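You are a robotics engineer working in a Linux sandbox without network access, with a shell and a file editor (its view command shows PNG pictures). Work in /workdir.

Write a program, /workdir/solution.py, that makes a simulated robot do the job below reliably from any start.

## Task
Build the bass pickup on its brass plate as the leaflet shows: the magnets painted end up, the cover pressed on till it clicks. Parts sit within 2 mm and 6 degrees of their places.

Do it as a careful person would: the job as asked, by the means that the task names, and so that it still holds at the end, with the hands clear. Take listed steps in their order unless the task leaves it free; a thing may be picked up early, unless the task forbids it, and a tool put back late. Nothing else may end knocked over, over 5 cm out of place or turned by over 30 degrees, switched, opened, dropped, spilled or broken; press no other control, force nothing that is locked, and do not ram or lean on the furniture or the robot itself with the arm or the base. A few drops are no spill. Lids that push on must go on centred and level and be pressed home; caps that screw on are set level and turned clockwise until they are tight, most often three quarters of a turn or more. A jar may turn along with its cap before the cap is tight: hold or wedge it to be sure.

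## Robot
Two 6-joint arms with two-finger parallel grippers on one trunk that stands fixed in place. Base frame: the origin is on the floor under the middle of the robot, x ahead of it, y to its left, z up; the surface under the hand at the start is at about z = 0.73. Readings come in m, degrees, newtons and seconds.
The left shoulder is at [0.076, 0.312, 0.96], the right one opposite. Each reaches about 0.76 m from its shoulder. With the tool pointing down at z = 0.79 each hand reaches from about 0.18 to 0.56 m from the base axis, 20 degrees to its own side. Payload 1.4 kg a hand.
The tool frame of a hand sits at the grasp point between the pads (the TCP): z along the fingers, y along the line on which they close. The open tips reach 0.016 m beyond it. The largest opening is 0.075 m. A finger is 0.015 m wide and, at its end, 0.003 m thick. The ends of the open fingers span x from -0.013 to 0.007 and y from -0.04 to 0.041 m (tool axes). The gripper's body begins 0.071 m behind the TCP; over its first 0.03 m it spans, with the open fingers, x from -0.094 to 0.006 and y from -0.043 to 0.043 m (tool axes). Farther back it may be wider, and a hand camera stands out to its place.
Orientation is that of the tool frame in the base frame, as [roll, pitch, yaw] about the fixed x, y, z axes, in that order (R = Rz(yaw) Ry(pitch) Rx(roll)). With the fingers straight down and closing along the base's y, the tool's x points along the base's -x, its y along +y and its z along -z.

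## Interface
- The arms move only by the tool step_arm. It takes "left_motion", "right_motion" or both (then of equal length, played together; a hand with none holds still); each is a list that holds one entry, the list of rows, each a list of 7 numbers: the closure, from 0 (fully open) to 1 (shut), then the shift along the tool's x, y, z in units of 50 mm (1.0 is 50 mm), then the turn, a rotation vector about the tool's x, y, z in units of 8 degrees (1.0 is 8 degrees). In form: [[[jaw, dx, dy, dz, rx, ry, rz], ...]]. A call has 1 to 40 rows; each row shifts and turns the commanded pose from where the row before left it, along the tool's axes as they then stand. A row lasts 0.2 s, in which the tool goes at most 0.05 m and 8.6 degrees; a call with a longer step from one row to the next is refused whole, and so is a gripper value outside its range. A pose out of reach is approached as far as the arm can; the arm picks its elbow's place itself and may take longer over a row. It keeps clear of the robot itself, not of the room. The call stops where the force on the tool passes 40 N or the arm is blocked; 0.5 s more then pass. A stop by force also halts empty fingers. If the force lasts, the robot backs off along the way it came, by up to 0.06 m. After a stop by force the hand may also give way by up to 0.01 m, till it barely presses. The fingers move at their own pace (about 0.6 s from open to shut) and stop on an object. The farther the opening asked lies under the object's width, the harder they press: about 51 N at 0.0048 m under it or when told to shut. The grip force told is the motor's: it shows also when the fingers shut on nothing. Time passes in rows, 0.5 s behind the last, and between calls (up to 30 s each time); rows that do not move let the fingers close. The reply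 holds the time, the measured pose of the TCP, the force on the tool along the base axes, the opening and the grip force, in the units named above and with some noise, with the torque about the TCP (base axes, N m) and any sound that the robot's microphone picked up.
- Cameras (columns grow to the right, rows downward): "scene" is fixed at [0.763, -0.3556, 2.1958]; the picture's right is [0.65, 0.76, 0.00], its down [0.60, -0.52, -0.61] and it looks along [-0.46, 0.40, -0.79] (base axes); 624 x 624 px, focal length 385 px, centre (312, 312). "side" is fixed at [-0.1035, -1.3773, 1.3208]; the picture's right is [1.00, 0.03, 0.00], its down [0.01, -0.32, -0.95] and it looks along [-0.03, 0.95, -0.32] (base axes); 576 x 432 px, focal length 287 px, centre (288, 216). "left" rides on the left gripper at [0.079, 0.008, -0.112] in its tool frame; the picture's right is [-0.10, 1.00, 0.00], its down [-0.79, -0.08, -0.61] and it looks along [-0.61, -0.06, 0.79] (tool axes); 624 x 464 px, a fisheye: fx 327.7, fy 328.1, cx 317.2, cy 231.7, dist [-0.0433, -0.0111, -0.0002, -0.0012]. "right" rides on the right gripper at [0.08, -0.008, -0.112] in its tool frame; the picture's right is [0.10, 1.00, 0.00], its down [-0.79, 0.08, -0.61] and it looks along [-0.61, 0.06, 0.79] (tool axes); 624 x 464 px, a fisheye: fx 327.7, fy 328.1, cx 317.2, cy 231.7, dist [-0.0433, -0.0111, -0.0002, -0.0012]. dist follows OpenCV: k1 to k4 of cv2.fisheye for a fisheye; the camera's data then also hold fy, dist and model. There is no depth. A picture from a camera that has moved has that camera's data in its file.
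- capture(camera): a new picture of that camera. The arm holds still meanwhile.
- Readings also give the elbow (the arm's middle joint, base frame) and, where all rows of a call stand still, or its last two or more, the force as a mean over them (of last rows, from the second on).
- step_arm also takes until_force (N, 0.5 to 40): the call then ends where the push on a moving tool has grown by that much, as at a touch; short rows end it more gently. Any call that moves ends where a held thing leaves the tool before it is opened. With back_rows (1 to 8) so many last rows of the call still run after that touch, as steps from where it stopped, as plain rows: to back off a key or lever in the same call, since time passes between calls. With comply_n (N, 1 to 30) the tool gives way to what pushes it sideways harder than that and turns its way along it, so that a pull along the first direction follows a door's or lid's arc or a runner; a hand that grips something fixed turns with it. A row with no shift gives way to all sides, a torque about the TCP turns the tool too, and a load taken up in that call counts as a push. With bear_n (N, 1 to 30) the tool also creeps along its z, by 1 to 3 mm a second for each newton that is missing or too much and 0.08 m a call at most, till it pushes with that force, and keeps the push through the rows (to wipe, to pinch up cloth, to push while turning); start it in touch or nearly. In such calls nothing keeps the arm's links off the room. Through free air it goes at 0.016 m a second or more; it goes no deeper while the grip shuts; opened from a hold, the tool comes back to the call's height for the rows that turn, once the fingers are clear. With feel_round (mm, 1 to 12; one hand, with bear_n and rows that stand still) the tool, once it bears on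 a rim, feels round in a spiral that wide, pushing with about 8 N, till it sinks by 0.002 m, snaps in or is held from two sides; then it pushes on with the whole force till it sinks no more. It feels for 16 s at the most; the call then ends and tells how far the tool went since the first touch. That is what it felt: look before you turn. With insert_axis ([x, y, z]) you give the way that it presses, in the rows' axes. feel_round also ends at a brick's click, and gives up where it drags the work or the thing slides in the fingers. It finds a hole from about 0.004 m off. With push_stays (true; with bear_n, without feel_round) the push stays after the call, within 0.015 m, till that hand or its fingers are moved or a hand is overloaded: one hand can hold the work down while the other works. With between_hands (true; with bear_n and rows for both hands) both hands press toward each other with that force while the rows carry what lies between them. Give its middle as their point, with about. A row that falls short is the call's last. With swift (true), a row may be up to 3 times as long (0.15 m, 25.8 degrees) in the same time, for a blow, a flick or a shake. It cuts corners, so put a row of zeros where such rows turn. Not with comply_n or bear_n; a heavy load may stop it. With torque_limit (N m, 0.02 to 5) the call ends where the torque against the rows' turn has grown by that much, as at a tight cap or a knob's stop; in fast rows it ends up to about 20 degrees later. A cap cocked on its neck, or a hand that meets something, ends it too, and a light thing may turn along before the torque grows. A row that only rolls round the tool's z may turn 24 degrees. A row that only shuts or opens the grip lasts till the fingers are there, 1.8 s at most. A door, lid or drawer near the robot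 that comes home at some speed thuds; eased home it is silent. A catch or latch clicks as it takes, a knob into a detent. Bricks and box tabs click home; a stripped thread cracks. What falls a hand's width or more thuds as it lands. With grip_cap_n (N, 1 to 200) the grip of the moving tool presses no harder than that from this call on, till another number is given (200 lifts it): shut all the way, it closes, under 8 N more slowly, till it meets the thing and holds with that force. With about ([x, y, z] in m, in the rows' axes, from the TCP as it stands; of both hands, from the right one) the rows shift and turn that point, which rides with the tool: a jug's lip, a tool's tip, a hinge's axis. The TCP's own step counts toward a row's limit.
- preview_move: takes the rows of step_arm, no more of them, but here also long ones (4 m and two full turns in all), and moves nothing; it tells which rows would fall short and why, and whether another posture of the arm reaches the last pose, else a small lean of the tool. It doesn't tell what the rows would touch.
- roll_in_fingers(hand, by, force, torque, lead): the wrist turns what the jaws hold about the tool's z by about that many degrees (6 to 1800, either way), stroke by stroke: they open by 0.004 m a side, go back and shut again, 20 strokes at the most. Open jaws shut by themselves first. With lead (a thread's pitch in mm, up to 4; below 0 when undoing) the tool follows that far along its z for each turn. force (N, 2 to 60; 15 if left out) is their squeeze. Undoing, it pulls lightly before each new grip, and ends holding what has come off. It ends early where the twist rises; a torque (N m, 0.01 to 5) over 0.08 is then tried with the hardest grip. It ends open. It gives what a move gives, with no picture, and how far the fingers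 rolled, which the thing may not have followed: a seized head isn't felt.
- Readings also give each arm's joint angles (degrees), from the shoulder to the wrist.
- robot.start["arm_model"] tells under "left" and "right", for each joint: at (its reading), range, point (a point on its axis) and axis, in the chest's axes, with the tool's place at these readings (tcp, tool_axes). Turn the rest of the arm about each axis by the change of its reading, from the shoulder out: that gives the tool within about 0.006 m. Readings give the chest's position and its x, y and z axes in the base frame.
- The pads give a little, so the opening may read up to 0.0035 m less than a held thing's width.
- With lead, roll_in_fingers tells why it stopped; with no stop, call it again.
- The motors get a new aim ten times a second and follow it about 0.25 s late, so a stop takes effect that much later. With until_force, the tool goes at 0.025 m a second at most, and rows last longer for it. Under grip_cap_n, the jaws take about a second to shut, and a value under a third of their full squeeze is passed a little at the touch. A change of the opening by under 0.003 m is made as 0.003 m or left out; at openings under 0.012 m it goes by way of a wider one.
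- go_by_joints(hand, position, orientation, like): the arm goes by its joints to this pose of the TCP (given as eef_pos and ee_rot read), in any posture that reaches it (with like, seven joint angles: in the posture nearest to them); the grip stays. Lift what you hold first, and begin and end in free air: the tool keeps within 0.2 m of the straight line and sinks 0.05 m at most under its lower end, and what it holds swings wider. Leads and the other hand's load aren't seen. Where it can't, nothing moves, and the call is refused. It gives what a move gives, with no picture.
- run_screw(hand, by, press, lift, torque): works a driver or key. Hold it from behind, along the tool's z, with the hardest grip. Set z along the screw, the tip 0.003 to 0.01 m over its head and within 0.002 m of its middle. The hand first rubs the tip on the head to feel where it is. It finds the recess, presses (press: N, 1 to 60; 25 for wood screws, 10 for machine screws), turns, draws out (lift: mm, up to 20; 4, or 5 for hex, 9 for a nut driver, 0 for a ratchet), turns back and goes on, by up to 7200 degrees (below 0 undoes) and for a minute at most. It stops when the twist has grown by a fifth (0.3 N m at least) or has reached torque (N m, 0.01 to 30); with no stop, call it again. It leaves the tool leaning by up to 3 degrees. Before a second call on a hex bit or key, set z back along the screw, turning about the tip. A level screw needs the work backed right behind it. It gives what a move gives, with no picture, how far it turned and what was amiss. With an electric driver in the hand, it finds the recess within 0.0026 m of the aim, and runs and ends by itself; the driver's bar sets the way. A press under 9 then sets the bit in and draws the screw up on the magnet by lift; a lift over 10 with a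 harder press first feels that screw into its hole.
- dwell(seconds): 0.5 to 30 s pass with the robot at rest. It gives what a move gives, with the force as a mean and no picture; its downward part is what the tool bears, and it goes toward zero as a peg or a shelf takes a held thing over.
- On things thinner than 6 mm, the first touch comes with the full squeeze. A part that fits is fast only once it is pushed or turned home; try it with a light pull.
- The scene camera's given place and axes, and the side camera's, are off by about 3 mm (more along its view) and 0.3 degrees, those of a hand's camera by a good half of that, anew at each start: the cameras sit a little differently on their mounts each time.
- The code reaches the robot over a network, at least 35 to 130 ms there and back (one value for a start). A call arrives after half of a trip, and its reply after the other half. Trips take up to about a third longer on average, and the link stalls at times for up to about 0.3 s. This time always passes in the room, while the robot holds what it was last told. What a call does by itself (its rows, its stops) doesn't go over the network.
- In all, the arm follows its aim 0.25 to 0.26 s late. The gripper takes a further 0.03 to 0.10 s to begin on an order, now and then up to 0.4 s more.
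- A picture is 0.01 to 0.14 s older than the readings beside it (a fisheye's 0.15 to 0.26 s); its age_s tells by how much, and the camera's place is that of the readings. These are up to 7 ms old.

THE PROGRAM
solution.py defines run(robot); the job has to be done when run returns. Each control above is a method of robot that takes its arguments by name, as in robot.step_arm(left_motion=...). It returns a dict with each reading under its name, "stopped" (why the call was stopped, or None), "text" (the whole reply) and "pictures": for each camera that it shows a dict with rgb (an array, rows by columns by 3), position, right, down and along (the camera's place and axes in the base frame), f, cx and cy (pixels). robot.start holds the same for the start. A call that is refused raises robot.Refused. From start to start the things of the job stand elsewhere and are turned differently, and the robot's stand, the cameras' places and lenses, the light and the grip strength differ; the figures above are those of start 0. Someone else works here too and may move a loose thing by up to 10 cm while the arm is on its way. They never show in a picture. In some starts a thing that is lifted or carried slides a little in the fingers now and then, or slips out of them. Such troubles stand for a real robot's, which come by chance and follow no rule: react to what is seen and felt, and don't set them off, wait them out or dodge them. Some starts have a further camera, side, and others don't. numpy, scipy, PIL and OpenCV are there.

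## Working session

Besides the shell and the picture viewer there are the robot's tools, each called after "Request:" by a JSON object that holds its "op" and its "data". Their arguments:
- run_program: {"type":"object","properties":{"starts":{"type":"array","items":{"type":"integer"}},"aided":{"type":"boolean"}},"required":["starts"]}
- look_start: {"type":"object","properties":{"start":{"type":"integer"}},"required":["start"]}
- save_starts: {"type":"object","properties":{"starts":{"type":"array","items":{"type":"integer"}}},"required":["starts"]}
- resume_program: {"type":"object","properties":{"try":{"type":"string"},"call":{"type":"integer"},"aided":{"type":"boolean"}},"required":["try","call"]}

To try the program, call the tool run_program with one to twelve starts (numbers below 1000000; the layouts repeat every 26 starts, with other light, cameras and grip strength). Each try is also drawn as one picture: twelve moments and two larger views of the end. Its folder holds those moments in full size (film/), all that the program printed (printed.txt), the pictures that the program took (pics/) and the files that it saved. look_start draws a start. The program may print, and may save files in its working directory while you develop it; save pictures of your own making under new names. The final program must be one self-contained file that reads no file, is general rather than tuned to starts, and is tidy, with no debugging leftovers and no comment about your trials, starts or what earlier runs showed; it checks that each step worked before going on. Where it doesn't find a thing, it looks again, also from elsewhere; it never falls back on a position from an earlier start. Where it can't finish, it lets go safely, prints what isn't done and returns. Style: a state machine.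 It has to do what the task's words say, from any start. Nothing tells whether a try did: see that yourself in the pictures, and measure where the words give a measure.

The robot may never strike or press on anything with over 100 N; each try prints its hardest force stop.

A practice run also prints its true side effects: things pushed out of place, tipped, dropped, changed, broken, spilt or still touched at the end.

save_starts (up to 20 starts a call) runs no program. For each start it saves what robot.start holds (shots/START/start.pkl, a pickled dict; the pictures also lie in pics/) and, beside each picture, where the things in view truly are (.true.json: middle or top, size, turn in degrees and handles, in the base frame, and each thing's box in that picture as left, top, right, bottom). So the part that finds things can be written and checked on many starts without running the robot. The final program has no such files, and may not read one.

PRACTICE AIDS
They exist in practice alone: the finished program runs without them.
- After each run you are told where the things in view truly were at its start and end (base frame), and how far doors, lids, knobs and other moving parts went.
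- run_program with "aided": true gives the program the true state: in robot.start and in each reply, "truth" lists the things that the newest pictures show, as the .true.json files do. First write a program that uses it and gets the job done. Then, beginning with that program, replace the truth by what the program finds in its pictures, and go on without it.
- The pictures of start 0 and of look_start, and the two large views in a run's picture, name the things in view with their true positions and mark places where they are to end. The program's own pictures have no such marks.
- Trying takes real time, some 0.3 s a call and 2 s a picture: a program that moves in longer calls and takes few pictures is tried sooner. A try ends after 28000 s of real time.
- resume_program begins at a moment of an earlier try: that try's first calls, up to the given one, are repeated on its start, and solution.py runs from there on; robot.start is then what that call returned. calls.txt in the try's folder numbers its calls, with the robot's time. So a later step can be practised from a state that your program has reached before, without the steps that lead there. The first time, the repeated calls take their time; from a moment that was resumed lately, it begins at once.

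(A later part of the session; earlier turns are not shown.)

```bash
cd /workdir && cat src/a_geometry.py src/d_arm.py
```

```text
"""Builds the bass pickup as its leaflet shows.

The steps are: two coils onto the pins of the brass plate, four red magnets into
the inner holes, four blue ones into the outer holes, and the cover pressed on.

The arms' readings are off by degrees and millimetres, so every move that matters
is referred to a picture from the hand's own camera. Edge models of the kit board
and of the parts are fitted to each picture; that gives the true pose of the hand
and of the parts in the board's frame ("world": origin under the middle of the
plate's nest, y along the board toward the magnet rack, z up). Lengths are in
millimetres and angles in degrees unless a name says otherwise.
"""
import itertools

import cv2
import numpy as np
from numpy.linalg import inv, norm
from scipy.spatial.transform import Rotation

# The kit.
BOARD_TOP_IN_BASE = 739.0
TABLE = -9.0
BOARD_HALF = (94.9, 210.0)
PLATE_HALF, PLATE_TOP = (25.05, 54.1), 2.6
PIN_Y, PIN_TOP = 39.0, 8.0
ROW_X, HOLE_YS = 11.25, (-28.5, -9.5, 9.5, 28.5)
RACK_X, RACK_Y, RACK_TOP = (-44.1, 44.1), (67.0, 195.3), 6.2
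RACK_SLOTS = [(x, 83.0 + 32.0 * k) for x in (-24.0, 24.0) for k in range(4)]
MAGNET_RADIUS, PAINT_LENGTH = 4.6, 6.5
SIZES = {"plate": (50.1, 108.2, PLATE_TOP), "coil": (21.0, 86.0, 14.0), "cover": (49.0, 91.2, 16.0),
         "red": (9.5, 9.5, 19.5), "blue": (9.5, 9.5, 17.5)}
MAGNETS = ("red", "blue")
LEAFLET_LEAN = 18.0

# The gripper, in the tool frame. A finger's points are (x, distance behind its pad, z).
FULL_OPENING = 75.0
FINGER_FRONT = np.array([(5.8, 2.85, 16), (5.3, 5.2, 2), (7.9, 8.3, -19), (5.9, 21.7, -45)])
FINGER_BACK = np.array([(-3.5, 0, 16), (-16.9, 0, 3), (-28.4, 0.7, -10), (-50.6, 2.2, -35)])
FINGER_ROOT = np.array([(5, 26, -52), (3, 26, -72), (3, 0, -72), (-84, 0, -62), (-84, 26, -66)])
FINGER_END = np.array([(6.0, 0, 16.0), (-1.0, 0, 16.0)])
PAD_END = np.array([(6.0, 0, 17.0), (-7.5, 0, 17.0)])
PAD_BACK = np.array([PAD_END[1], (-20, 0, 3), *FINGER_BACK[2:]])
HAND_CORNERS = np.array([(x, y * side, z) for side in (1, -1) for x, y, z in (
    (-94, 43, -71), (6, 43, -71), (-94, 48, -112), (62, 30, -96), (102, 30, -122), (-90, 45, -210), (0, 45, -210))])
GRIP_POINT = np.array([0, 0, 14.0])
JOINT_STIFFNESS = np.array([80, 80, 80, 10, 10, 10])  # N m per radian

X, Y, Z = np.eye(3)


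class Setback(Exception):
    """A step didn't work."""


def turn(axis, degrees):
    """The rotation matrix about a unit axis."""
    x, y, z = axis
    k = np.array([[0, -z, y], [z, 0, -x], [-y, x, 0.0]])
    angle = np.radians(degrees)
    return np.eye(3) + np.sin(angle) * k + (1 - np.cos(angle)) * k @ k


def frame(position=(0, 0, 0), rotation=None):
    pose = np.eye(4)
    pose[:3, 3] = position
    if rotation is not None:
        pose[:3, :3] = rotation
    return pose


def flat(x, y, z, yaw=0.0):
    return frame((x, y, z), turn(Z, yaw))


def place(pose, points):
    return np.asarray(points, float) @ pose[:3, :3].T + pose[:3, 3]


def raised(pose, height):
    return frame((0, 0, height)) @ pose


def from_rotvec(degrees):
    angle = norm(degrees)
    return turn(np.asarray(degrees) / angle, angle) if angle > 1e-12 else np.eye(3)


def to_rotvec(rotation):
    return np.degrees(Rotation.from_matrix(rotation).as_rotvec())


def turned_about(pose, point, rotation):
    return frame(point, rotation) @ frame(-np.asarray(point)) @ pose


def difference(a, b):
    """The shift and the turn about its own origin that take pose b to pose a."""
    return np.r_[a[:3, 3] - b[:3, 3], to_rotvec(a[:3, :3] @ b[:3, :3].T)]


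def displaced(pose, change):
    return frame(pose[:3, 3] + change[:3], from_rotvec(change[3:]) @ pose[:3, :3])


def yaw_of(pose):
    return np.degrees(np.arctan2(-pose[0, 1], pose[1, 1]))


def tilt_of(pose):
    return np.degrees(np.arccos(np.clip(pose[2, 2], -1, 1)))


def wrapped(angle, period=360.0):
    return (angle + period / 2) % period - period / 2


def hand_axes(yaw, pitch=0.0, roll=0.0):
    """Fingers down. With yaw 0 the camera is on the robot's side; a positive pitch lowers it."""
    return turn(Z, yaw) @ turn(X, roll) @ turn(Y, -pitch) @ np.diag([-1.0, 1.0, -1.0])


def both_fingers(points, opening):
    """A finger's points in the tool frame, once for each finger."""
    one = np.asarray(points, float) + (0, opening / 2, 0)
    return one, one * (1, -1, 1)


def box_corners(xs, ys, zs):
    return np.array(list(itertools.product(xs, ys, zs)), float)


def rows_through(poses, pace):
    """Poses that lead from the first of these through the others, by so many millimetres or degrees a row."""
    rows = []
    for start, end in zip(poses, poses[1:]):
        change = difference(end, start)
        count = int(max(norm(change[:3]) / pace, norm(change[3:]) / min(pace, 7.5))) + 1
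        rows += [displaced(start, change * (i + 1) / count) for i in range(count)]
    return rows


def gap_to_leaflet(points, foot):
    return foot + (points[:, 2] - TABLE) * np.tan(np.radians(LEAFLET_LEAN)) - points[:, 0]


class Kinematics:
    """The arm's six turning joints, from the model in the start readings."""

    JOINTS = [0, 1, 3, 4, 5, 6]

    def __init__(self, start, side):
        model = start["arm_model"][side]
        chest = frame(np.array(start["chest position"]) * 1000, np.array(start["chest axes"]).T)
        self.rest = np.array(model["at"])[self.JOINTS]
        self.low, self.high = np.array(model["range"])[self.JOINTS].T
        self.points = place(chest, np.array(model["point"])[self.JOINTS] * 1000)
        axes = np.array(model["axis"])[self.JOINTS] @ chest[:3, :3].T
        self.axes = axes / norm(axes, axis=1)[:, None]
        self.tool = chest @ frame(np.array(model["tcp"]) * 1000, from_rotvec(to_rotvec(np.array(model["tool_axes"]).T)))

    def forward(self, joints):
        """The tool's pose, and how it shifts and turns for a degree of each joint."""
        rotation, shift = np.eye(3), np.zeros(3)
        points, axes = np.empty((6, 3)), np.empty((6, 3))
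        for i in range(6):
            points[i], axes[i] = rotation @ self.points[i] + shift, rotation @ self.axes[i]
            rotation = rotation @ turn(self.axes[i], joints[i] - self.rest[i])
            shift = points[i] - rotation @ self.points[i]
        pose = frame(shift, rotation) @ self.tool
        return pose, np.vstack([np.radians(np.cross(axes, pose[:3, 3] - points)).T, axes.T])

    def solve(self, pose, joints=None):
        """The joints that come nearest to a pose, and by how much they miss it."""
        if joints is None:
            outward, way = pose[:2, 3] - self.points[0, :2], np.sign(self.axes[0, 2])
            bearing = np.degrees(np.arctan2(outward[1], outward[0]))
            roll = np.clip(wrapped(bearing - yaw_of(pose)), -110, 110)
            joints = np.array([way * bearing, 50, 70, 50, 90, way * roll])
        scale = np.array([1, 1, 1, 3.5, 3.5, 3.5])
        for _ in range(20):
            reached, jacobian = self.forward(joints)
            miss, jacobian = difference(pose, reached) * scale, jacobian * scale[:, None]
            if norm(miss) < 0.05:
                break
            step = jacobian.T @ np.linalg.solve(jacobian @ jacobian.T + 0.003 * np.eye(6), miss)
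            joints = np.clip(joints + step * min(1, 25 / np.abs(step).max()), self.low, self.high)
        return joints, norm(miss)

    def slack(self, joints):
        """Degrees left to the nearest joint limit; the straight elbow counts as nearer."""
        return min((joints - self.low).min(), (self.high - joints).min(), (joints[2] - 32) / 2)


class ReadingError:
    """Learns from pictures how far the tool truly is from its reading (a Gaussian process over postures)."""

    def __init__(self, kinematics):
        self.kinematics = kinematics
        self.postures, self.traits, self.errors = [], [], []
        self.covariance = np.zeros((0, 0))
        self.weights = np.zeros(0)

    def traits_of(self, joints):
        pose, jacobian = self.kinematics.forward(joints)
        shifts, turns, zero = jacobian[:3], jacobian[3:], np.zeros((3, 6))
        frames = np.hstack([np.eye(3), pose[:3, :3]])
        return np.block([[1.5 * shifts, 1.0 * shifts, zero, frames * (20, 20, 8, 6, 6, 6), zero],
                         [1.5 * turns, zero, 2.0 * turns, zero, frames * (0.5, 0.5, 4, 1, 1, 1)]])

    def kinship(self, joints, traits):
        gaps = ((np.array(self.postures) - joints) ** 2).sum(1)
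        local = np.exp(-gaps / (2 * 60 ** 2)) + 0.05 * np.exp(-gaps / (2 * 12 ** 2))
        return traits @ np.vstack(self.traits).T + np.kron(local, np.diag([9, 9, 9, 0.3, 0.3, 0.3]))

    def learn(self, joints, error, doubt):
        traits = self.traits_of(joints)
        self.postures.append(joints)
        self.traits.append(traits)
        self.errors.append(error)
        rows = self.kinship(joints, traits)
        rows[:, -6:] += np.diag(np.array([1, 1, 1, 0.3, 0.3, 0.3]) * doubt) ** 2
        self.covariance = np.vstack([np.hstack([self.covariance, rows[:, :-6].T]), rows])
        if len(self.errors) > 70:
            del self.postures[0], self.traits[0], self.errors[0]
            self.covariance = self.covariance[6:, 6:]
        self.weights = np.linalg.solve(self.covariance, np.concatenate(self.errors))

    def at(self, joints):
        return self.kinship(joints, self.traits_of(joints)) @ self.weights if self.errors else np.zeros(6)


class Arm:
    """Moves one hand. reading and aim are poses as the robot reads them; all others are true poses in the world.

    The joints are soft and sticky, so the tool stops short of its aim. That lead of the aim repeats
    well if the tool always comes by the same path, which is what descend and note_lead are for.
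    """

    def __init__(self, robot, side):
        self.robot, self.side = robot, side
        self.outward = 1 if side == "left" else -1
        self.kinematics = Kinematics(robot.start, side)
        self.start_afresh(np.eye(4))
        self.load, self.load_in_hand = None, None
        self.heard_click = False
        self.take_readings(robot.start)
        self.aim, self.leads = self.reading, []
        self.closure = 0.0
        self.mount = inv(self.reading) @ self.camera_pose(robot.start["pictures"][side])

    def start_afresh(self, world):
        """Takes this as the world's pose in the base frame, and forgets what was learnt about the readings."""
        self.world, self.error = world, ReadingError(self.kinematics)
        self.last_miss, self.last_fit = np.zeros(6), (np.zeros(6), 1.0)

    @staticmethod
    def camera_pose(picture):
        axes = np.array([picture["right"], picture["down"], picture["along"]]).T
        return frame(np.array(picture["position"]) * 1000, from_rotvec(to_rotvec(axes)))

    def take_readings(self, reply):
        self.reading = frame(np.array(reply[self.side + "_eef_pos"]) * 1000,
                             Rotation.from_euler("xyz", reply[self.side + "_ee_rot"], degrees=True).as_matrix())
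        self.joints = np.array(reply[self.side + "_joint angles"])[Kinematics.JOINTS]
        self.opening = reply[self.side + "_opening"] * 1000
        self.force = np.array(reply[self.side + "_force"])
        sounds = " ".join(line for line in reply["text"].splitlines() if "heard" in line)
        self.heard_click |= "snap" in sounds or "click" in sounds

    @property
    def pose(self):
        return inv(self.world) @ displaced(self.reading, self.error.at(self.joints) + self.last_miss)

    def saw_itself_at(self, pose, doubt):
        error = difference(self.world @ pose, self.reading)
        self.error.learn(self.joints, error, doubt)
        self.last_miss = error - self.error.at(self.joints)

    def reading_for(self, pose):
        """What the robot will read when the tool truly is at this pose."""
        true, joints = self.world @ pose, self.joints
        near = norm(true[:3, 3] - self.reading[:3, 3]) < 60 and norm(difference(true, self.reading)[3:]) < 25
        for _ in range(2):
            joints = self.kinematics.solve(displaced(true, -self.error.at(joints)), joints if near else None)[0]
        return displaced(true, -self.error.at(joints) - self.last_miss * near)

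    def slack(self, pose, heights=(0,)):
        """The least slack of the joints at these heights above a pose; 0 where it is out of reach."""
        true = self.world @ pose
        joints, miss = self.kinematics.solve(true)
        reading, least = displaced(true, -self.error.at(joints)), np.inf
        for height in heights:
            if miss < 60:
                joints, miss = self.kinematics.solve(raised(reading, height), joints)
            if miss > 0.5:
                return 0.0
            least = min(least, self.kinematics.slack(joints) + height / 15)
        return least

    def play(self, aims, **options):
        """Runs through these commanded poses, a row each."""
        for first in range(0, len(aims), 40):
            rows, commanded = [], self.aim
            for aim in aims[first:first + 40]:
                step = inv(commanded) @ aim
                row = np.round(np.r_[step[:3, 3] / 50, to_rotvec(step[:3, :3]) / 8], 3)
                commanded = commanded @ frame(row[:3] * 50, from_rotvec(row[3:] * 8))
                rows.append([float(self.closure)] + row.tolist())
            reply = self.robot.step_arm(**{self.side + "_motion": [rows]}, **options)
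            self.take_readings(reply)
            if reply["stopped"] or "out of reach" in reply["text"]:
                self.aim, self.leads = self.reading, []
                raise Setback(reply["stopped"] or "a pose was out of reach")
            self.aim = commanded

    def aim_at(self, *aims, pace):
        self.play(rows_through([self.aim, *aims], pace))

    def swing_to(self, aim, leaflet=np.inf):
        """Goes the way that the joints would, without dipping between the two ends or nearing the leaflet."""
        lead, self.leads = difference(self.aim, self.reading), []
        if norm(lead[:3]) > 12 or norm(lead[3:]) > 3.5:
            self.aim = self.reading
        points = np.vstack([HAND_CORNERS, *both_fingers(PAD_END, self.opening)])
        if self.load:
            points = np.vstack([points, place(self.load_in_hand, self.load.outline)])
        start, end = self.kinematics.solve(self.aim, self.joints)[0], self.kinematics.solve(aim)[0]
        count = int(max(norm(aim[:3, 3] - self.aim[:3, 3]) / 30, np.abs(end - start).max() / 6)) + 2
        shares = np.linspace(0, 1, count + 1)
        poses, lows, gaps = [], [], []
        for joints in start + np.outer(shares, end - start):
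            poses.append(self.kinematics.forward(joints)[0])
            true = place(inv(self.world) @ displaced(poses[-1], self.error.at(joints)), points)
            lows.append(true[:, 2].min())
            gaps.append(min(gap_to_leaflet(true, leaflet).min(), 30))
        lifts = lows[0] + shares * (lows[-1] - lows[0]) - lows
        retreats = np.maximum(gaps[0] + shares * (gaps[-1] - gaps[0]) - gaps, 0)
        way = [frame((-retreat, 0, lift)) @ pose for pose, lift, retreat in zip(poses, lifts, retreats)]
        self.aim_at(*way[1:-1], aim, pace=40)

    def go(self, pose, pace):
        """Moves by as much as a pose is away. Friction or a touch may keep the tool short of it."""
        self.aim_at(displaced(self.aim, difference(self.reading_for(pose), self.reading)), pace=pace)

    def note_lead(self):
        self.leads = self.leads[-2:] + [difference(self.aim, self.reading)]

    def aim_for(self, pose, force=None):
        """The aim with which a descent ends at this pose, and with which the fingertips then push by this force."""
        aim = displaced(self.reading_for(pose), np.mean(self.leads or [difference(self.aim, self.reading)], 0))
        if force is None:
            return aim
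        joints = self.kinematics.solve(aim, self.joints)[0]
        jacobian, force = self.kinematics.forward(joints)[1], self.world[:3, :3] @ force
        torques = np.degrees(force @ jacobian[:3]) + np.cross(aim[:3, :3] @ GRIP_POINT, force) @ jacobian[3:]
        return self.kinematics.forward(joints + np.degrees(torques / 1000 / JOINT_STIFFNESS))[0]

    def descend(self, pose, height, aside=0.0):
        """Goes up and round to this height over a pose, coming across from the robot's side, and straight down to it."""
        aim = self.aim_for(pose)
        over, across = raised(aim, height), np.cross(Z, aim[:3, 3] - self.kinematics.points[0])
        beside = frame(-8 * self.outward * across / norm(across) - aside * X) @ over
        clear = raised(self.aim, max(over[2, 3] + 6 - self.aim[2, 3], 0))
        self.play(rows_through([self.aim, clear, raised(beside, 10), beside, over, over], 9) + rows_through([over, aim], 3))

    def set_opening(self, opening, **options):
        self.closure = round(1 - opening / FULL_OPENING, 3)
        self.play([self.aim], **options)

    def grips(self, part):
        return -3.5 < self.opening - part.size[0] < 1.5

    def picture(self):
        self.take_readings(self.robot.dwell(seconds=0.5))
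        return self.robot.capture(camera=self.side)["pictures"][self.side]

    def calibrate_camera(self):
        """Finds from the fingers' outlines how the camera sits on the hand."""
        view = View(self.picture(), self.mount)
        fit = view.fit(np.eye(4), finger_edges(self.opening), (8, 5, 3, 2, 2), (3, 3, 3, 0.02, 0.02, 0.02))
        if fit.share > 0.6:
            self.mount = inv(fit.pose) @ self.mount
        return fit.share > 0.6
```

```bash
cd /workdir && cat src/f_plan.py
```

```text
def finger_points():
    """Points all over a finger, close together near its end."""
    points = []
    for z in (17, 14, 11, 7, 3, -3, -10, -19, -27, -35):
        front, thickness = (np.interp(-z, -FINGER_FRONT[:, 2], FINGER_FRONT[:, i]) for i in (0, 1))
        back = np.interp(-z, -PAD_BACK[:, 2], PAD_BACK[:, 0])
        points += itertools.product(np.linspace(back, front, int(min((front - back) / 4, 7)) + 2), (0, thickness), [z])
    return np.array(points)


FINGER_POINTS = finger_points()
HOVER = 45.0
DEEP_GRIP, SHALLOW_GRIP = 8.5, 3.7
MAGNET_LEAN, COVER_LEAN = 13.0, (2.3, 4.4, 0)
PITCHES = (-24, -16, -8, 0, 10, 20, 28, 36, 42)
FREE_SPOTS = [(0, -130), (-45, -130), (45, -130), (0, -160), (-62, 0), (62, 0), (-68, 130), (68, 130)]


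def hand_points(tool, opening):
    return place(tool, np.vstack([*both_fingers(FINGER_POINTS, opening), HAND_CORNERS]))


def grip_at(yaw, pitch, depth, offset=0.0):
    """The tool's pose on a part's top face, with the fingers' lowest points this far below it."""
    axes = hand_axes(yaw, pitch)
    position = -axes @ (PAD_END.mean(0) + 0.08 * pitch * X)
    position[2] = -depth - (PAD_END @ axes.T)[:, 2].min()
    return frame(position + (0, offset, 0), axes)


def depth_of(grip):
    return -place(grip, PAD_END)[:, 2].min()


class Move:
    """How a part gets from where it lies to its goal, which is a seat or a free spot.

    The hand, opened to the width opening, takes the part at pick and then holds it at hold (both in
    the part's frame). At the goal the part is turned by spin. To find its seat, a magnet or the cover
    is tipped by the rotation vector lean and drawn along way. Then the hand opens to the width release.
    """

    def __init__(self, arm, part, goal, pitch, hold):
        self.arm, self.part, self.goal, self.pitch, self.hold = arm, part, goal, pitch, hold
        self.pick = self.opening = self.spin = self.lean = self.way = self.release = None


class Planner:
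    """Chooses hands and postures that are in reach, clear of other things and give the camera a good view."""

    def __init__(self, arms, bench):
        self.arms, self.bench = arms, bench
        self.failures = []

    @staticmethod
    def strain(arm, tool, heights=(0, HOVER)):
        slack = arm.slack(tool, heights)
        return np.inf if slack < 2 else 100 / slack

    def room(self, tool, part, extras):
        """The widest opening, by one of these extras, with which the hand stays clear, and a cost for being near things."""
        for extra in extras:
            gap = self.bench.gap_to(hand_points(tool, part.size[0] + extra), but=part)
            if gap > 1.0:
                return part.size[0] + extra, 8 / gap + 30 / extra
        return None, np.inf

    def viewpoint(self, point, distance=100, pitches=(-20, 0, 20)):
        """A hand and a pose from which its camera looks down on a point."""
        options = [(np.inf, -1, None, None)]
        for arm, pitch, yaw in itertools.product(self.arms, pitches, range(-120, 121, 30)):
            axes = hand_axes(yaw, pitch)
            tool = frame(point - axes @ (0, 0, distance), axes)
            if self.bench.gap_to(hand_points(tool, FULL_OPENING)) > 0.3 * distance:
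                options.append((abs(pitch - pitches[0]) + self.strain(arm, tool, (0,)), len(options), arm, tool))
        return min(options)[2:]

    def press(self, part):
        """A move whose hold has the shut fingertips on the middle of a part's top face, or None."""
        least, best = np.inf, None
        for arm, pitch, yaw in itertools.product(self.arms, (0, -8, 10, -16, 20, 28, 36), range(-180, 180, 15)):
            move = Move(arm, part, None, pitch, grip_at(yaw, pitch, 0))
            cost, tool = abs(pitch) / 2 + self.dislike(arm, pitch), part.pose @ move.hold
            gap = self.bench.gap_to(hand_points(tool, 0), but=part) if cost < least else 0
            if gap > 1:
                cost += 15 / gap + self.strain(arm, tool)
                if cost < least:
                    least, best = cost, move
        return best

    def dislike(self, arm, pitch):
        """A cost for postures like those that have just failed."""
        return sum(6 / (1 + abs(pitch - move.pitch) / 5) for move in self.failures if move.arm is arm)

    def beside_a_coil(self, part, goal):
        return part.kind == "coil" and isinstance(goal, Seat) and any(other.seat for other in self.bench.parts)

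    def drop(self, move, hold):
        """How far above its goal a part that is held so has to be let go, because the fingers land on a coil."""
        if self.beside_a_coil(move.part, move.goal):
            return depth_of(hold)
        if move.part.kind in MAGNETS and isinstance(move.goal, Seat):
            return depth_of(hold) + 1.5 + SIZES["coil"][2] - move.part.size[2]
        return 0.0

    def plan_pick(self, move, offset):
        """Chooses how the hand comes to the part, and gives the cost."""
        part, depth, least = move.part, depth_of(move.hold), np.inf
        if part.kind in MAGNETS:
            turns, rolls = range(-180, 180, 20), (0,)
        else:
            turns, rolls = (-90, 90), (0, -6, 6, -12, 12, -18, 18)
        for roll, yaw in itertools.product(rolls, turns):
            hold = grip_at(yaw, move.pitch, depth, offset * np.sign(yaw))
            pick = turned_about(hold, (0, 0, -depth / 2), turn(Y, roll))
            cost = abs(roll) + (self.strain(move.arm, part.pose @ pick) if abs(roll) < least else np.inf)
            if cost < least:
                opening, crowding = self.room(part.pose @ pick, part, (14, 9, 6, 4))
                if cost + crowding < least:
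                    least, move.pick, move.opening, move.hold = cost + crowding, pick, opening, hold
        return least

    def plan_entry(self, move, tool):
        """The cost, lean and way of the best entry for a part that is home when the tool is at this pose."""
        if move.part.kind == "coil" or not isinstance(move.goal, Seat):
            return 0.0, None, None
        if move.part.kind in MAGNETS:
            entries = [(sign * MAGNET_LEAN * tool[:3, 1], sign * np.cross(tool[:3, 1], Z)) for sign in (-1, 1)]
        else:
            entries = [(np.array([y, -x, 0]) * COVER_LEAN, np.array([x, y, 0]) / 2) for x in (1, -1) for y in (1, -1)]
        foot, options = self.bench.pose_of(move.goal)[:3, 3] - move.part.size[2] * Z, []
        for rank, (lean, way) in enumerate(entries):
            entering = raised(turned_about(tool, foot, from_rotvec(lean)), SIZES["coil"][2])
            options.append(((self.strain(move.arm, entering, (0, 25)) + rank) / 2, lean, way))
        return min(options, key=lambda option: option[0])

    def plan_placing(self, move):
        """Chooses how the held part is brought to its goal, and gives the cost."""
        arm, part, pose, least = move.arm, move.part, self.bench.pose_of(move.goal), np.inf
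        drop, clearance = self.drop(move, move.hold), 1.3 * self.beside_a_coil(part, move.goal)
        for spin in range(-180, 180, 20 if part.kind in MAGNETS else 180):
            tool = pose @ flat(0, 0, 0, spin) @ move.hold
            cost = self.strain(arm, raised(tool, drop)) + abs(spin) / 60 * (part.kind in MAGNETS)
            if cost < least:
                strain, lean, way = self.plan_entry(move, tool)
                release, crowding = self.room(raised(tool, drop + clearance), part, (6, 4))
                if cost + strain + crowding < least:
                    least = cost + strain + crowding
                    move.spin, move.lean, move.way, move.release = spin, lean, way, release
        return least

    def plan(self, part, goal):
        """The best move of a part to its goal and its cost, or None."""
        depth, best_pitch = (SHALLOW_GRIP, 0) if self.beside_a_coil(part, goal) else (DEEP_GRIP, -24)
        offsets = (0,) if part.kind in MAGNETS else (0, -8, 8, -16, 16)
        grips = [(abs(pitch - best_pitch) * 0.35 + abs(offset) + self.dislike(arm, pitch), arm, pitch, offset)
                 for arm, pitch, offset in itertools.product(self.arms, PITCHES, offsets)]
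        least, best = np.inf, None
        for awkwardness, arm, pitch, offset in sorted(grips, key=lambda grip: grip[0]):
            if awkwardness + 20 > least:
                break
            move = Move(arm, part, goal, pitch, grip_at(90, pitch, depth, offset))
            cost = awkwardness + self.plan_placing(move)
            if cost + 6 < least:
                cost += self.plan_pick(move, offset)
                if cost < least and self.plan_placing(move) < np.inf:
                    least, best = cost, move
        return least, best

    def free_spots(self, part):
        """Poses on the board where a part has room to be put down and taken again."""
        for (x, y), yaw in itertools.product(FREE_SPOTS, (0,) if part.kind in MAGNETS else (0, 45, -45, 90)):
            pose = flat(x, y, part.size[2], yaw)
            ground = box_corners(*[np.linspace(-half, half, 12) for half in part.size[:2] / 2], [7 - part.size[2]])
            points = place(pose, ground)
            if (np.abs(points[:, :2]) < BOARD_HALF).all() and self.bench.gap_to(points, but=part) > 6.9:
                yield pose

    def plan_for(self, seat):
        """A move that fills a seat, or else one that brings a part for it within better reach."""
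        parts = [part for part in self.bench.parts if part.kind == seat.kind and not part.seat]
        for part in parts:
            move = self.plan(part, seat)[1]
            if move:
                return move
        for part in parts:
            for spot in self.free_spots(part):
                move = self.plan(part, spot)[1]
                if move and self.plan(Part(part.kind, spot), seat)[1]:
                    return move
        return None
```

```bash
cd /workdir && cat src/e_bench.py
```

```text
class Part:
    """A coil, magnet, cover or the plate. seat is the place in the pickup that it has taken."""

    def __init__(self, kind, pose, seat=None):
        self.kind, self.pose, self.seat = kind, pose, seat
        self.size = np.array(SIZES[kind])
        self.seen_from = np.inf
        heights = (0, -self.size[2])
        if kind in MAGNETS:
            self.outline = np.vstack([circle(0, 0, z, self.size[0] / 2, ANY, 8)[:, :3] for z in heights])
        else:
            self.outline = box_corners(*centred(self.size[:2] / 2), heights)

    @property
    def middle(self):
        return place(self.pose, (0, 0, -self.size[2] / 2))

    def gap_to(self, points):
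        local = place(inv(self.pose), points) + (0, 0, self.size[2] / 2)
        if self.kind in MAGNETS:
            local = np.c_[norm(local[:, :2], axis=1), np.zeros(len(local)), local[:, 2]]
        return gap_to_box(local, self.size / 2)

    def level(self, height):
        self.pose = flat(*self.pose[:2, 3], height, yaw_of(self.pose))


def gap_to_box(points, half):
    beyond = np.abs(points) - half
    return norm(np.maximum(beyond, 0), axis=1) + np.minimum(beyond.max(1), 0)


class Seat:
    """A place in the pickup, given on the plate."""

    def __init__(self, kind, x, y):
        self.kind = kind
        self.on_plate = frame((x, y, SIZES[kind][2]))


SEATS = ([Seat("coil", x, 0) for x in (ROW_X, -ROW_X)]
         + [Seat(colour, x, y * side) for colour, y in (("red", HOLE_YS[2]), ("blue", HOLE_YS[3]))
            for x in (ROW_X, -ROW_X) for side in (-1, 1)]
         + [Seat("cover", 0, 0)])
WANTED = {kind: sum(seat.kind == kind for seat in SEATS) for kind in ("coil", "cover", *MAGNETS)}
FIXTURES = [((0, 0, TABLE - 50), (2000, 2000, 50)), ((0, 0, TABLE / 2), (*BOARD_HALF, -TABLE / 2)),
            ((0, np.mean(RACK_Y), 0), (RACK_X[1], np.ptp(RACK_Y) / 2, RACK_TOP)), ((0, 0, 0), (33.4, 62.5, 1.9))]
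NEARBY = sorted(itertools.product(range(-70, 71, 7), range(-70, 71, 7), [0]), key=norm)[:317]
NEST = frame((0, 0, PLATE_TOP))


class Bench:
    """What is known of the things on the bench, kept up to date from the hand cameras."""

    def __init__(self):
        self.plate = Part("plate", NEST)
        self.parts = []
        self.leaflet = np.inf
        self.last_loss = None

    def count(self, kind):
        return sum(part.kind == kind for part in self.parts)

    def missing(self):
        return [kind for kind, number in WANTED.items() if self.count(kind) < number]

    def forget(self, part):
        self.parts.remove(part)
        self.last_loss = part.pose[:2, 3]

    def taker_of(self, seat):
        return next((part for part in self.parts if part.seat is seat), None)

    def pose_of(self, goal):
        """The pose of a seat or of a free spot; a magnet's seat goes by the coil that takes it."""
        if not isinstance(goal, Seat):
            return goal
        pose = self.plate.pose @ goal.on_plate
        coils = [part for part in self.parts if part.kind == "coil" and part.seat]
        if goal.kind in MAGNETS and len(coils) == 2:
            holes = np.vstack([place(coil.pose, [(0, y, 0) for y in HOLE_YS]) for coil in coils])
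            pose[:2, 3] = holes[norm(holes - pose[:3, 3], axis=1).argmin(), :2]
        return pose

    def offset(self, part, goal):
        """How far beside and how far above its goal a part is, at its worst corner."""
        corners = np.zeros((1, 3)) if part.kind in MAGNETS else part.outline[part.outline[:, 2] == 0]
        actual = place(inv(self.pose_of(goal)) @ part.pose, corners)
        beside = min(norm(actual[:, :2] - way * corners[:, :2], axis=1).max() for way in (1, -1))
        return beside, actual[:, 2].max()

    def gap_to(self, points, but=None):
        """How near these points come to anything."""
        gaps = [gap_to_leaflet(points, self.leaflet).min() - 10]
        gaps += [gap_to_box(points - middle, half).min() for middle, half in FIXTURES]
        gaps += [part.gap_to(points).min() for part in (self.plate, *self.parts) if part is not but]
        return min(gaps)

    def mask(self, view, target=None):
        """Hides the gripper and the parts; with a target, only the parts that may be in front of it."""
        mask, eye = view.blind.copy(), view.pose[:3, 3]
        for part in self.parts:
            if target is None or part is not target and (
                    norm(part.middle - eye) < norm(target.middle - eye) or part.pose[2, 3] > target.pose[2, 3] + 1):
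                view.cover_up(mask, place(part.pose, part.outline), 2)
        return mask

    def look(self, arm):
        """Takes a picture and brings the hand's pose and the parts' poses up to date."""
        view = View(arm.picture(), arm.pose @ arm.mount)
        view.hide_gripper(arm.pose, arm.opening)
        self.locate(arm, view)
        if arm.load:
            self.follow_load(arm, view)
        for part in (self.plate, *self.parts):
            if part is self.plate or part.seat:
                self.follow_seated(view, part)
            elif part is not arm.load:
                self.follow_loose(view, part)
        return view

    def locate(self, arm, view):
        """Finds from the board's edges where the camera is, trying nearby places if the expected one doesn't fit."""
        guess, best, most = view.pose, None, 0
        joints, share = arm.last_fit
        enough = min(share - 0.06, 0.92) if np.abs(arm.joints - joints).max() < 15 else 0.92
        for shift in NEARBY:
            fit = self.fit_board(arm, view, frame(shift) @ guess, (8, 5, 3) if best else (4, 3), (5, 5, 5, 1, 1, 1))
            merit = (fit.met + 8) / (fit.shown + 16) - norm(fit.pose[:3, 3] - guess[:3, 3]) / 600
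            if merit > most:
                best, most = fit, merit
            as_expected = not any(shift) and (best.share > enough or best.shown < 25)
            if as_expected or best.met > 0.95 * best.shown + 2 or norm(shift) > 35 and best.share > 0.8:
                break
        best = self.fit_board(arm, view, best.pose, (3, 2), (2, 2, 2, 1, 1, 1))
        view.located = best.met >= 25 and best.share > (0.72 if best.met > 90 else 0.83)
        view.misses_board = best.shown > 80 and best.share < 0.6
        view.pose = best.pose if view.located else guess
        if view.located:
            arm.saw_itself_at(view.pose @ inv(arm.mount), 0.4 + 60 / best.met)
            arm.last_fit = (arm.joints, best.share)

    def fit_board(self, arm, view, camera, reaches, spread):
        """A fit whose pose is the camera's, starting from this one."""
        view.pose, tool = camera, camera @ inv(arm.mount)
        if arm.load:
            arm.load.pose = tool @ arm.load_in_hand
        fit = view.fit(np.eye(4), BOARD_EDGES, reaches, spread, self.mask(view), frame(tool[:3, 3]))
        fit.pose = inv(fit.pose) @ camera
        return fit

    @staticmethod
    def share_in_view(view, part, mask):
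        return view.is_clear(mask, view.pixels(place(part.pose, PART_EDGES[part.kind][:, :3]))).mean()

    def follow_seated(self, view, part):
        """Refits the plate, or a coil on it, within the play that it has. Magnets and cover go by their seats."""
        if part.kind not in ("plate", "coil"):
            part.pose = self.pose_of(part.seat)
        elif view.located and norm(part.middle - view.pose[:3, 3]) < CLOSE_VIEW:
            mask, height = self.mask(view, part), part.pose[2, 3]
            if self.share_in_view(view, part, mask) > 0.3:
                fit = view.fit(part.pose, PART_EDGES[part.kind], (4, 3, 2), (1, 1, 0.05, 0.05, 0.05, 1), mask)
                if fit.share > 0.75 and self.offset(Part(part.kind, fit.pose), part.seat or NEST)[0] < 1.6:
                    part.pose = fit.pose
                    part.level(height)

    def follow_loose(self, view, part):
        """Refits a coil or cover that lies in view, and forgets one that is no longer there."""
        distance = norm(part.middle - view.pose[:3, 3])
        close = distance < CLOSE_VIEW
        if part.kind in MAGNETS or not (close or view.located and distance < part.seen_from):
            return
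        edges, mask = PART_EDGES[part.kind], self.mask(view, part)
        in_view = self.share_in_view(view, part, mask)
        if in_view < (0.3 if close else 0.8):
            return
        spread = np.array((3, 3, 2, 3, 3, 3) if close else (3, 3, 0.2, 1, 1, 3))
        fit = view.fit(part.pose, edges, (4, 3, 2), spread, mask)
        if fit.share < 0.85 and close and in_view > 0.5:
            fit = max(fit, view.fit(part.pose, edges, (14, 10, 6, 4, 3, 2), spread, mask),
                      fit_roughly_known(view, part.kind, part.pose, mask), key=lambda fit: fit.met)
        if fit.share > (0.7 if close and in_view > 0.5 else 0.8):
            part.pose, part.seen_from = fit.pose, distance
        elif close and in_view > 0.7:
            self.forget(part)

    def follow_load(self, arm, view):
        """Refits the part in the hand, where it may have slid."""
        part, edges, mask = arm.load, PART_EDGES[arm.load.kind], view.blind
        guess, spread = arm.pose @ arm.load_in_hand, np.array((1.5, 0.3, 2, 1, 3, 1))
        if part.kind in MAGNETS:
            across_pads = place(arm.load_in_hand, edges[:, :3])[:, 1] - arm.load_in_hand[1, 3]
            edges, mask, spread = edges[np.abs(across_pads) < 3.2], 0 * mask, np.array((0.3, 0.1, 2, 0.01, 0.01, 0.01))
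        pivot = arm.pose @ frame(GRIP_POINT)
        fit = view.fit(guess, edges, (4, 3, 2), spread, mask, pivot)
        if fit.share < 0.85:
            wide = view.fit(guess, edges, (14, 10, 6, 4, 3, 2), 2 * spread, mask, pivot)
            fit = wide if wide.met > 1.1 * fit.met else fit
        slid = part.kind not in MAGNETS or norm(fit.pose[:3, 3] - guess[:3, 3]) > 1.8
        part.pose = fit.pose if fit.share > 0.55 and slid else guess
        arm.load_in_hand = inv(arm.pose) @ part.pose

    @staticmethod
    def paint_at(view, pose, mask):
        """The paint of a magnet at this pose: "red", "blue", None or "hidden". Under glare its side tells."""
        eye, paint = place(inv(pose), view.pose[:3, 3]), "hidden"
        near = MAGNET_RADIUS * eye * (1, 1, 0) / norm(eye[:2])
        top = np.vstack([circle(0, 0, -1, radius, ANY, 8)[:, :3] for radius in (1.5, 3)])
        side = [turn(Z, angle) @ near - depth * Z for angle in (-40, -15, 15, 40) for depth in (1.5, 2.5)]
        for points in (top, side):
            pixels = view.pixels(place(pose, points))
            if paint not in MAGNETS and view.is_clear(mask, pixels).mean() > 0.9:
                shares = painted(view.colours(pixels[None]))
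                paint = next((colour for colour in MAGNETS if shares[colour].mean() > 0.5), None)
        return paint

    def fit_magnet(self, view, magnet, pose, spread, painted_length=PAINT_LENGTH):
        """Moves a magnet to where it shows near this pose, and tells whether it does."""
        edges = PART_EDGES[magnet.kind].copy()
        edges[:, 9] = painted_length
        fit = view.fit(pose, edges, (6, 4, 3, 2), (*spread, 0.01, 0.01, 0.01))
        shows = fit.share > 0.7 and fit.met > 12 and self.paint_at(view, fit.pose, view.blind) in (magnet.kind, "hidden")
        magnet.pose = fit.pose if shows else magnet.pose
        return shows

    def confirm_standing(self, view, magnet):
        """Refits a magnet in the rack or on the board, or forgets it if its painted end isn't there."""
        if not self.fit_magnet(view, magnet, magnet.pose, (1.5, 1.5, 0.01)):
            if self.paint_at(view, magnet.pose, view.blind) not in (magnet.kind, "hidden"):
                self.forget(magnet)

    def confirm_inserted(self, view, magnet, seat):
        """Finds how high a magnet stands in its hole, or forgets it if the hole shows dark and empty."""
        magnet.pose = home = self.pose_of(seat)
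        protrusion = magnet.size[2] - SIZES["coil"][2]
        for rise in range(0, 13, 3):
            if self.fit_magnet(view, magnet, raised(home, rise), (0.3, 0.3, 1.0), min(protrusion + rise, PAINT_LENGTH)):
                return
        hole = view.pixels(place(home, circle(0, 0, -protrusion, 2.5, ANY, 8)[:, :3]))
        if self.paint_at(view, home, view.blind) is None and (view.colours(hole[None]) @ GREY).mean() < 70:
            self.forget(magnet)

    def search(self, view):
        """Adds the parts that are missing from the list and show in this view."""
        for kind in ("cover", "coil"):
            if self.count(kind) == WANTED[kind]:
                continue
            mask = self.mask(view)
            view.cover_up(mask, box_corners(RACK_X, RACK_Y, (0, RACK_TOP)), 1)
            for guess in likely_places(view, kind, mask):
                fit = fit_roughly_known(view, kind, guess, mask)
                sure = fit.share > {"cover": 0.72, "coil": 0.85}[kind] and fit.shown > 0.8 * len(PART_EDGES[kind])
                apart = all(part.gap_to(fit.pose[None, :3, 3])[0] > 3 for part in self.parts)
                if sure and apart and self.count(kind) < WANTED[kind]:
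                    self.parts.append(Part(kind, fit.pose))
        places = [(colour, frame((x, y, SIZES[colour][2])), None) for x, y in RACK_SLOTS for colour in MAGNETS]
        if all(self.taker_of(seat) for seat in SEATS if seat.kind == "coil"):
            places += [(seat.kind, self.pose_of(seat), seat) for seat in SEATS if seat.kind in MAGNETS]
        for colour, pose, seat in places:
            if self.count(colour) < WANTED[colour] and self.gap_to(pose[None, :3, 3]) > 3:
                if self.paint_at(view, pose, view.blind if seat else self.mask(view)) == colour:
                    self.parts.append(Part(colour, pose, seat))
```

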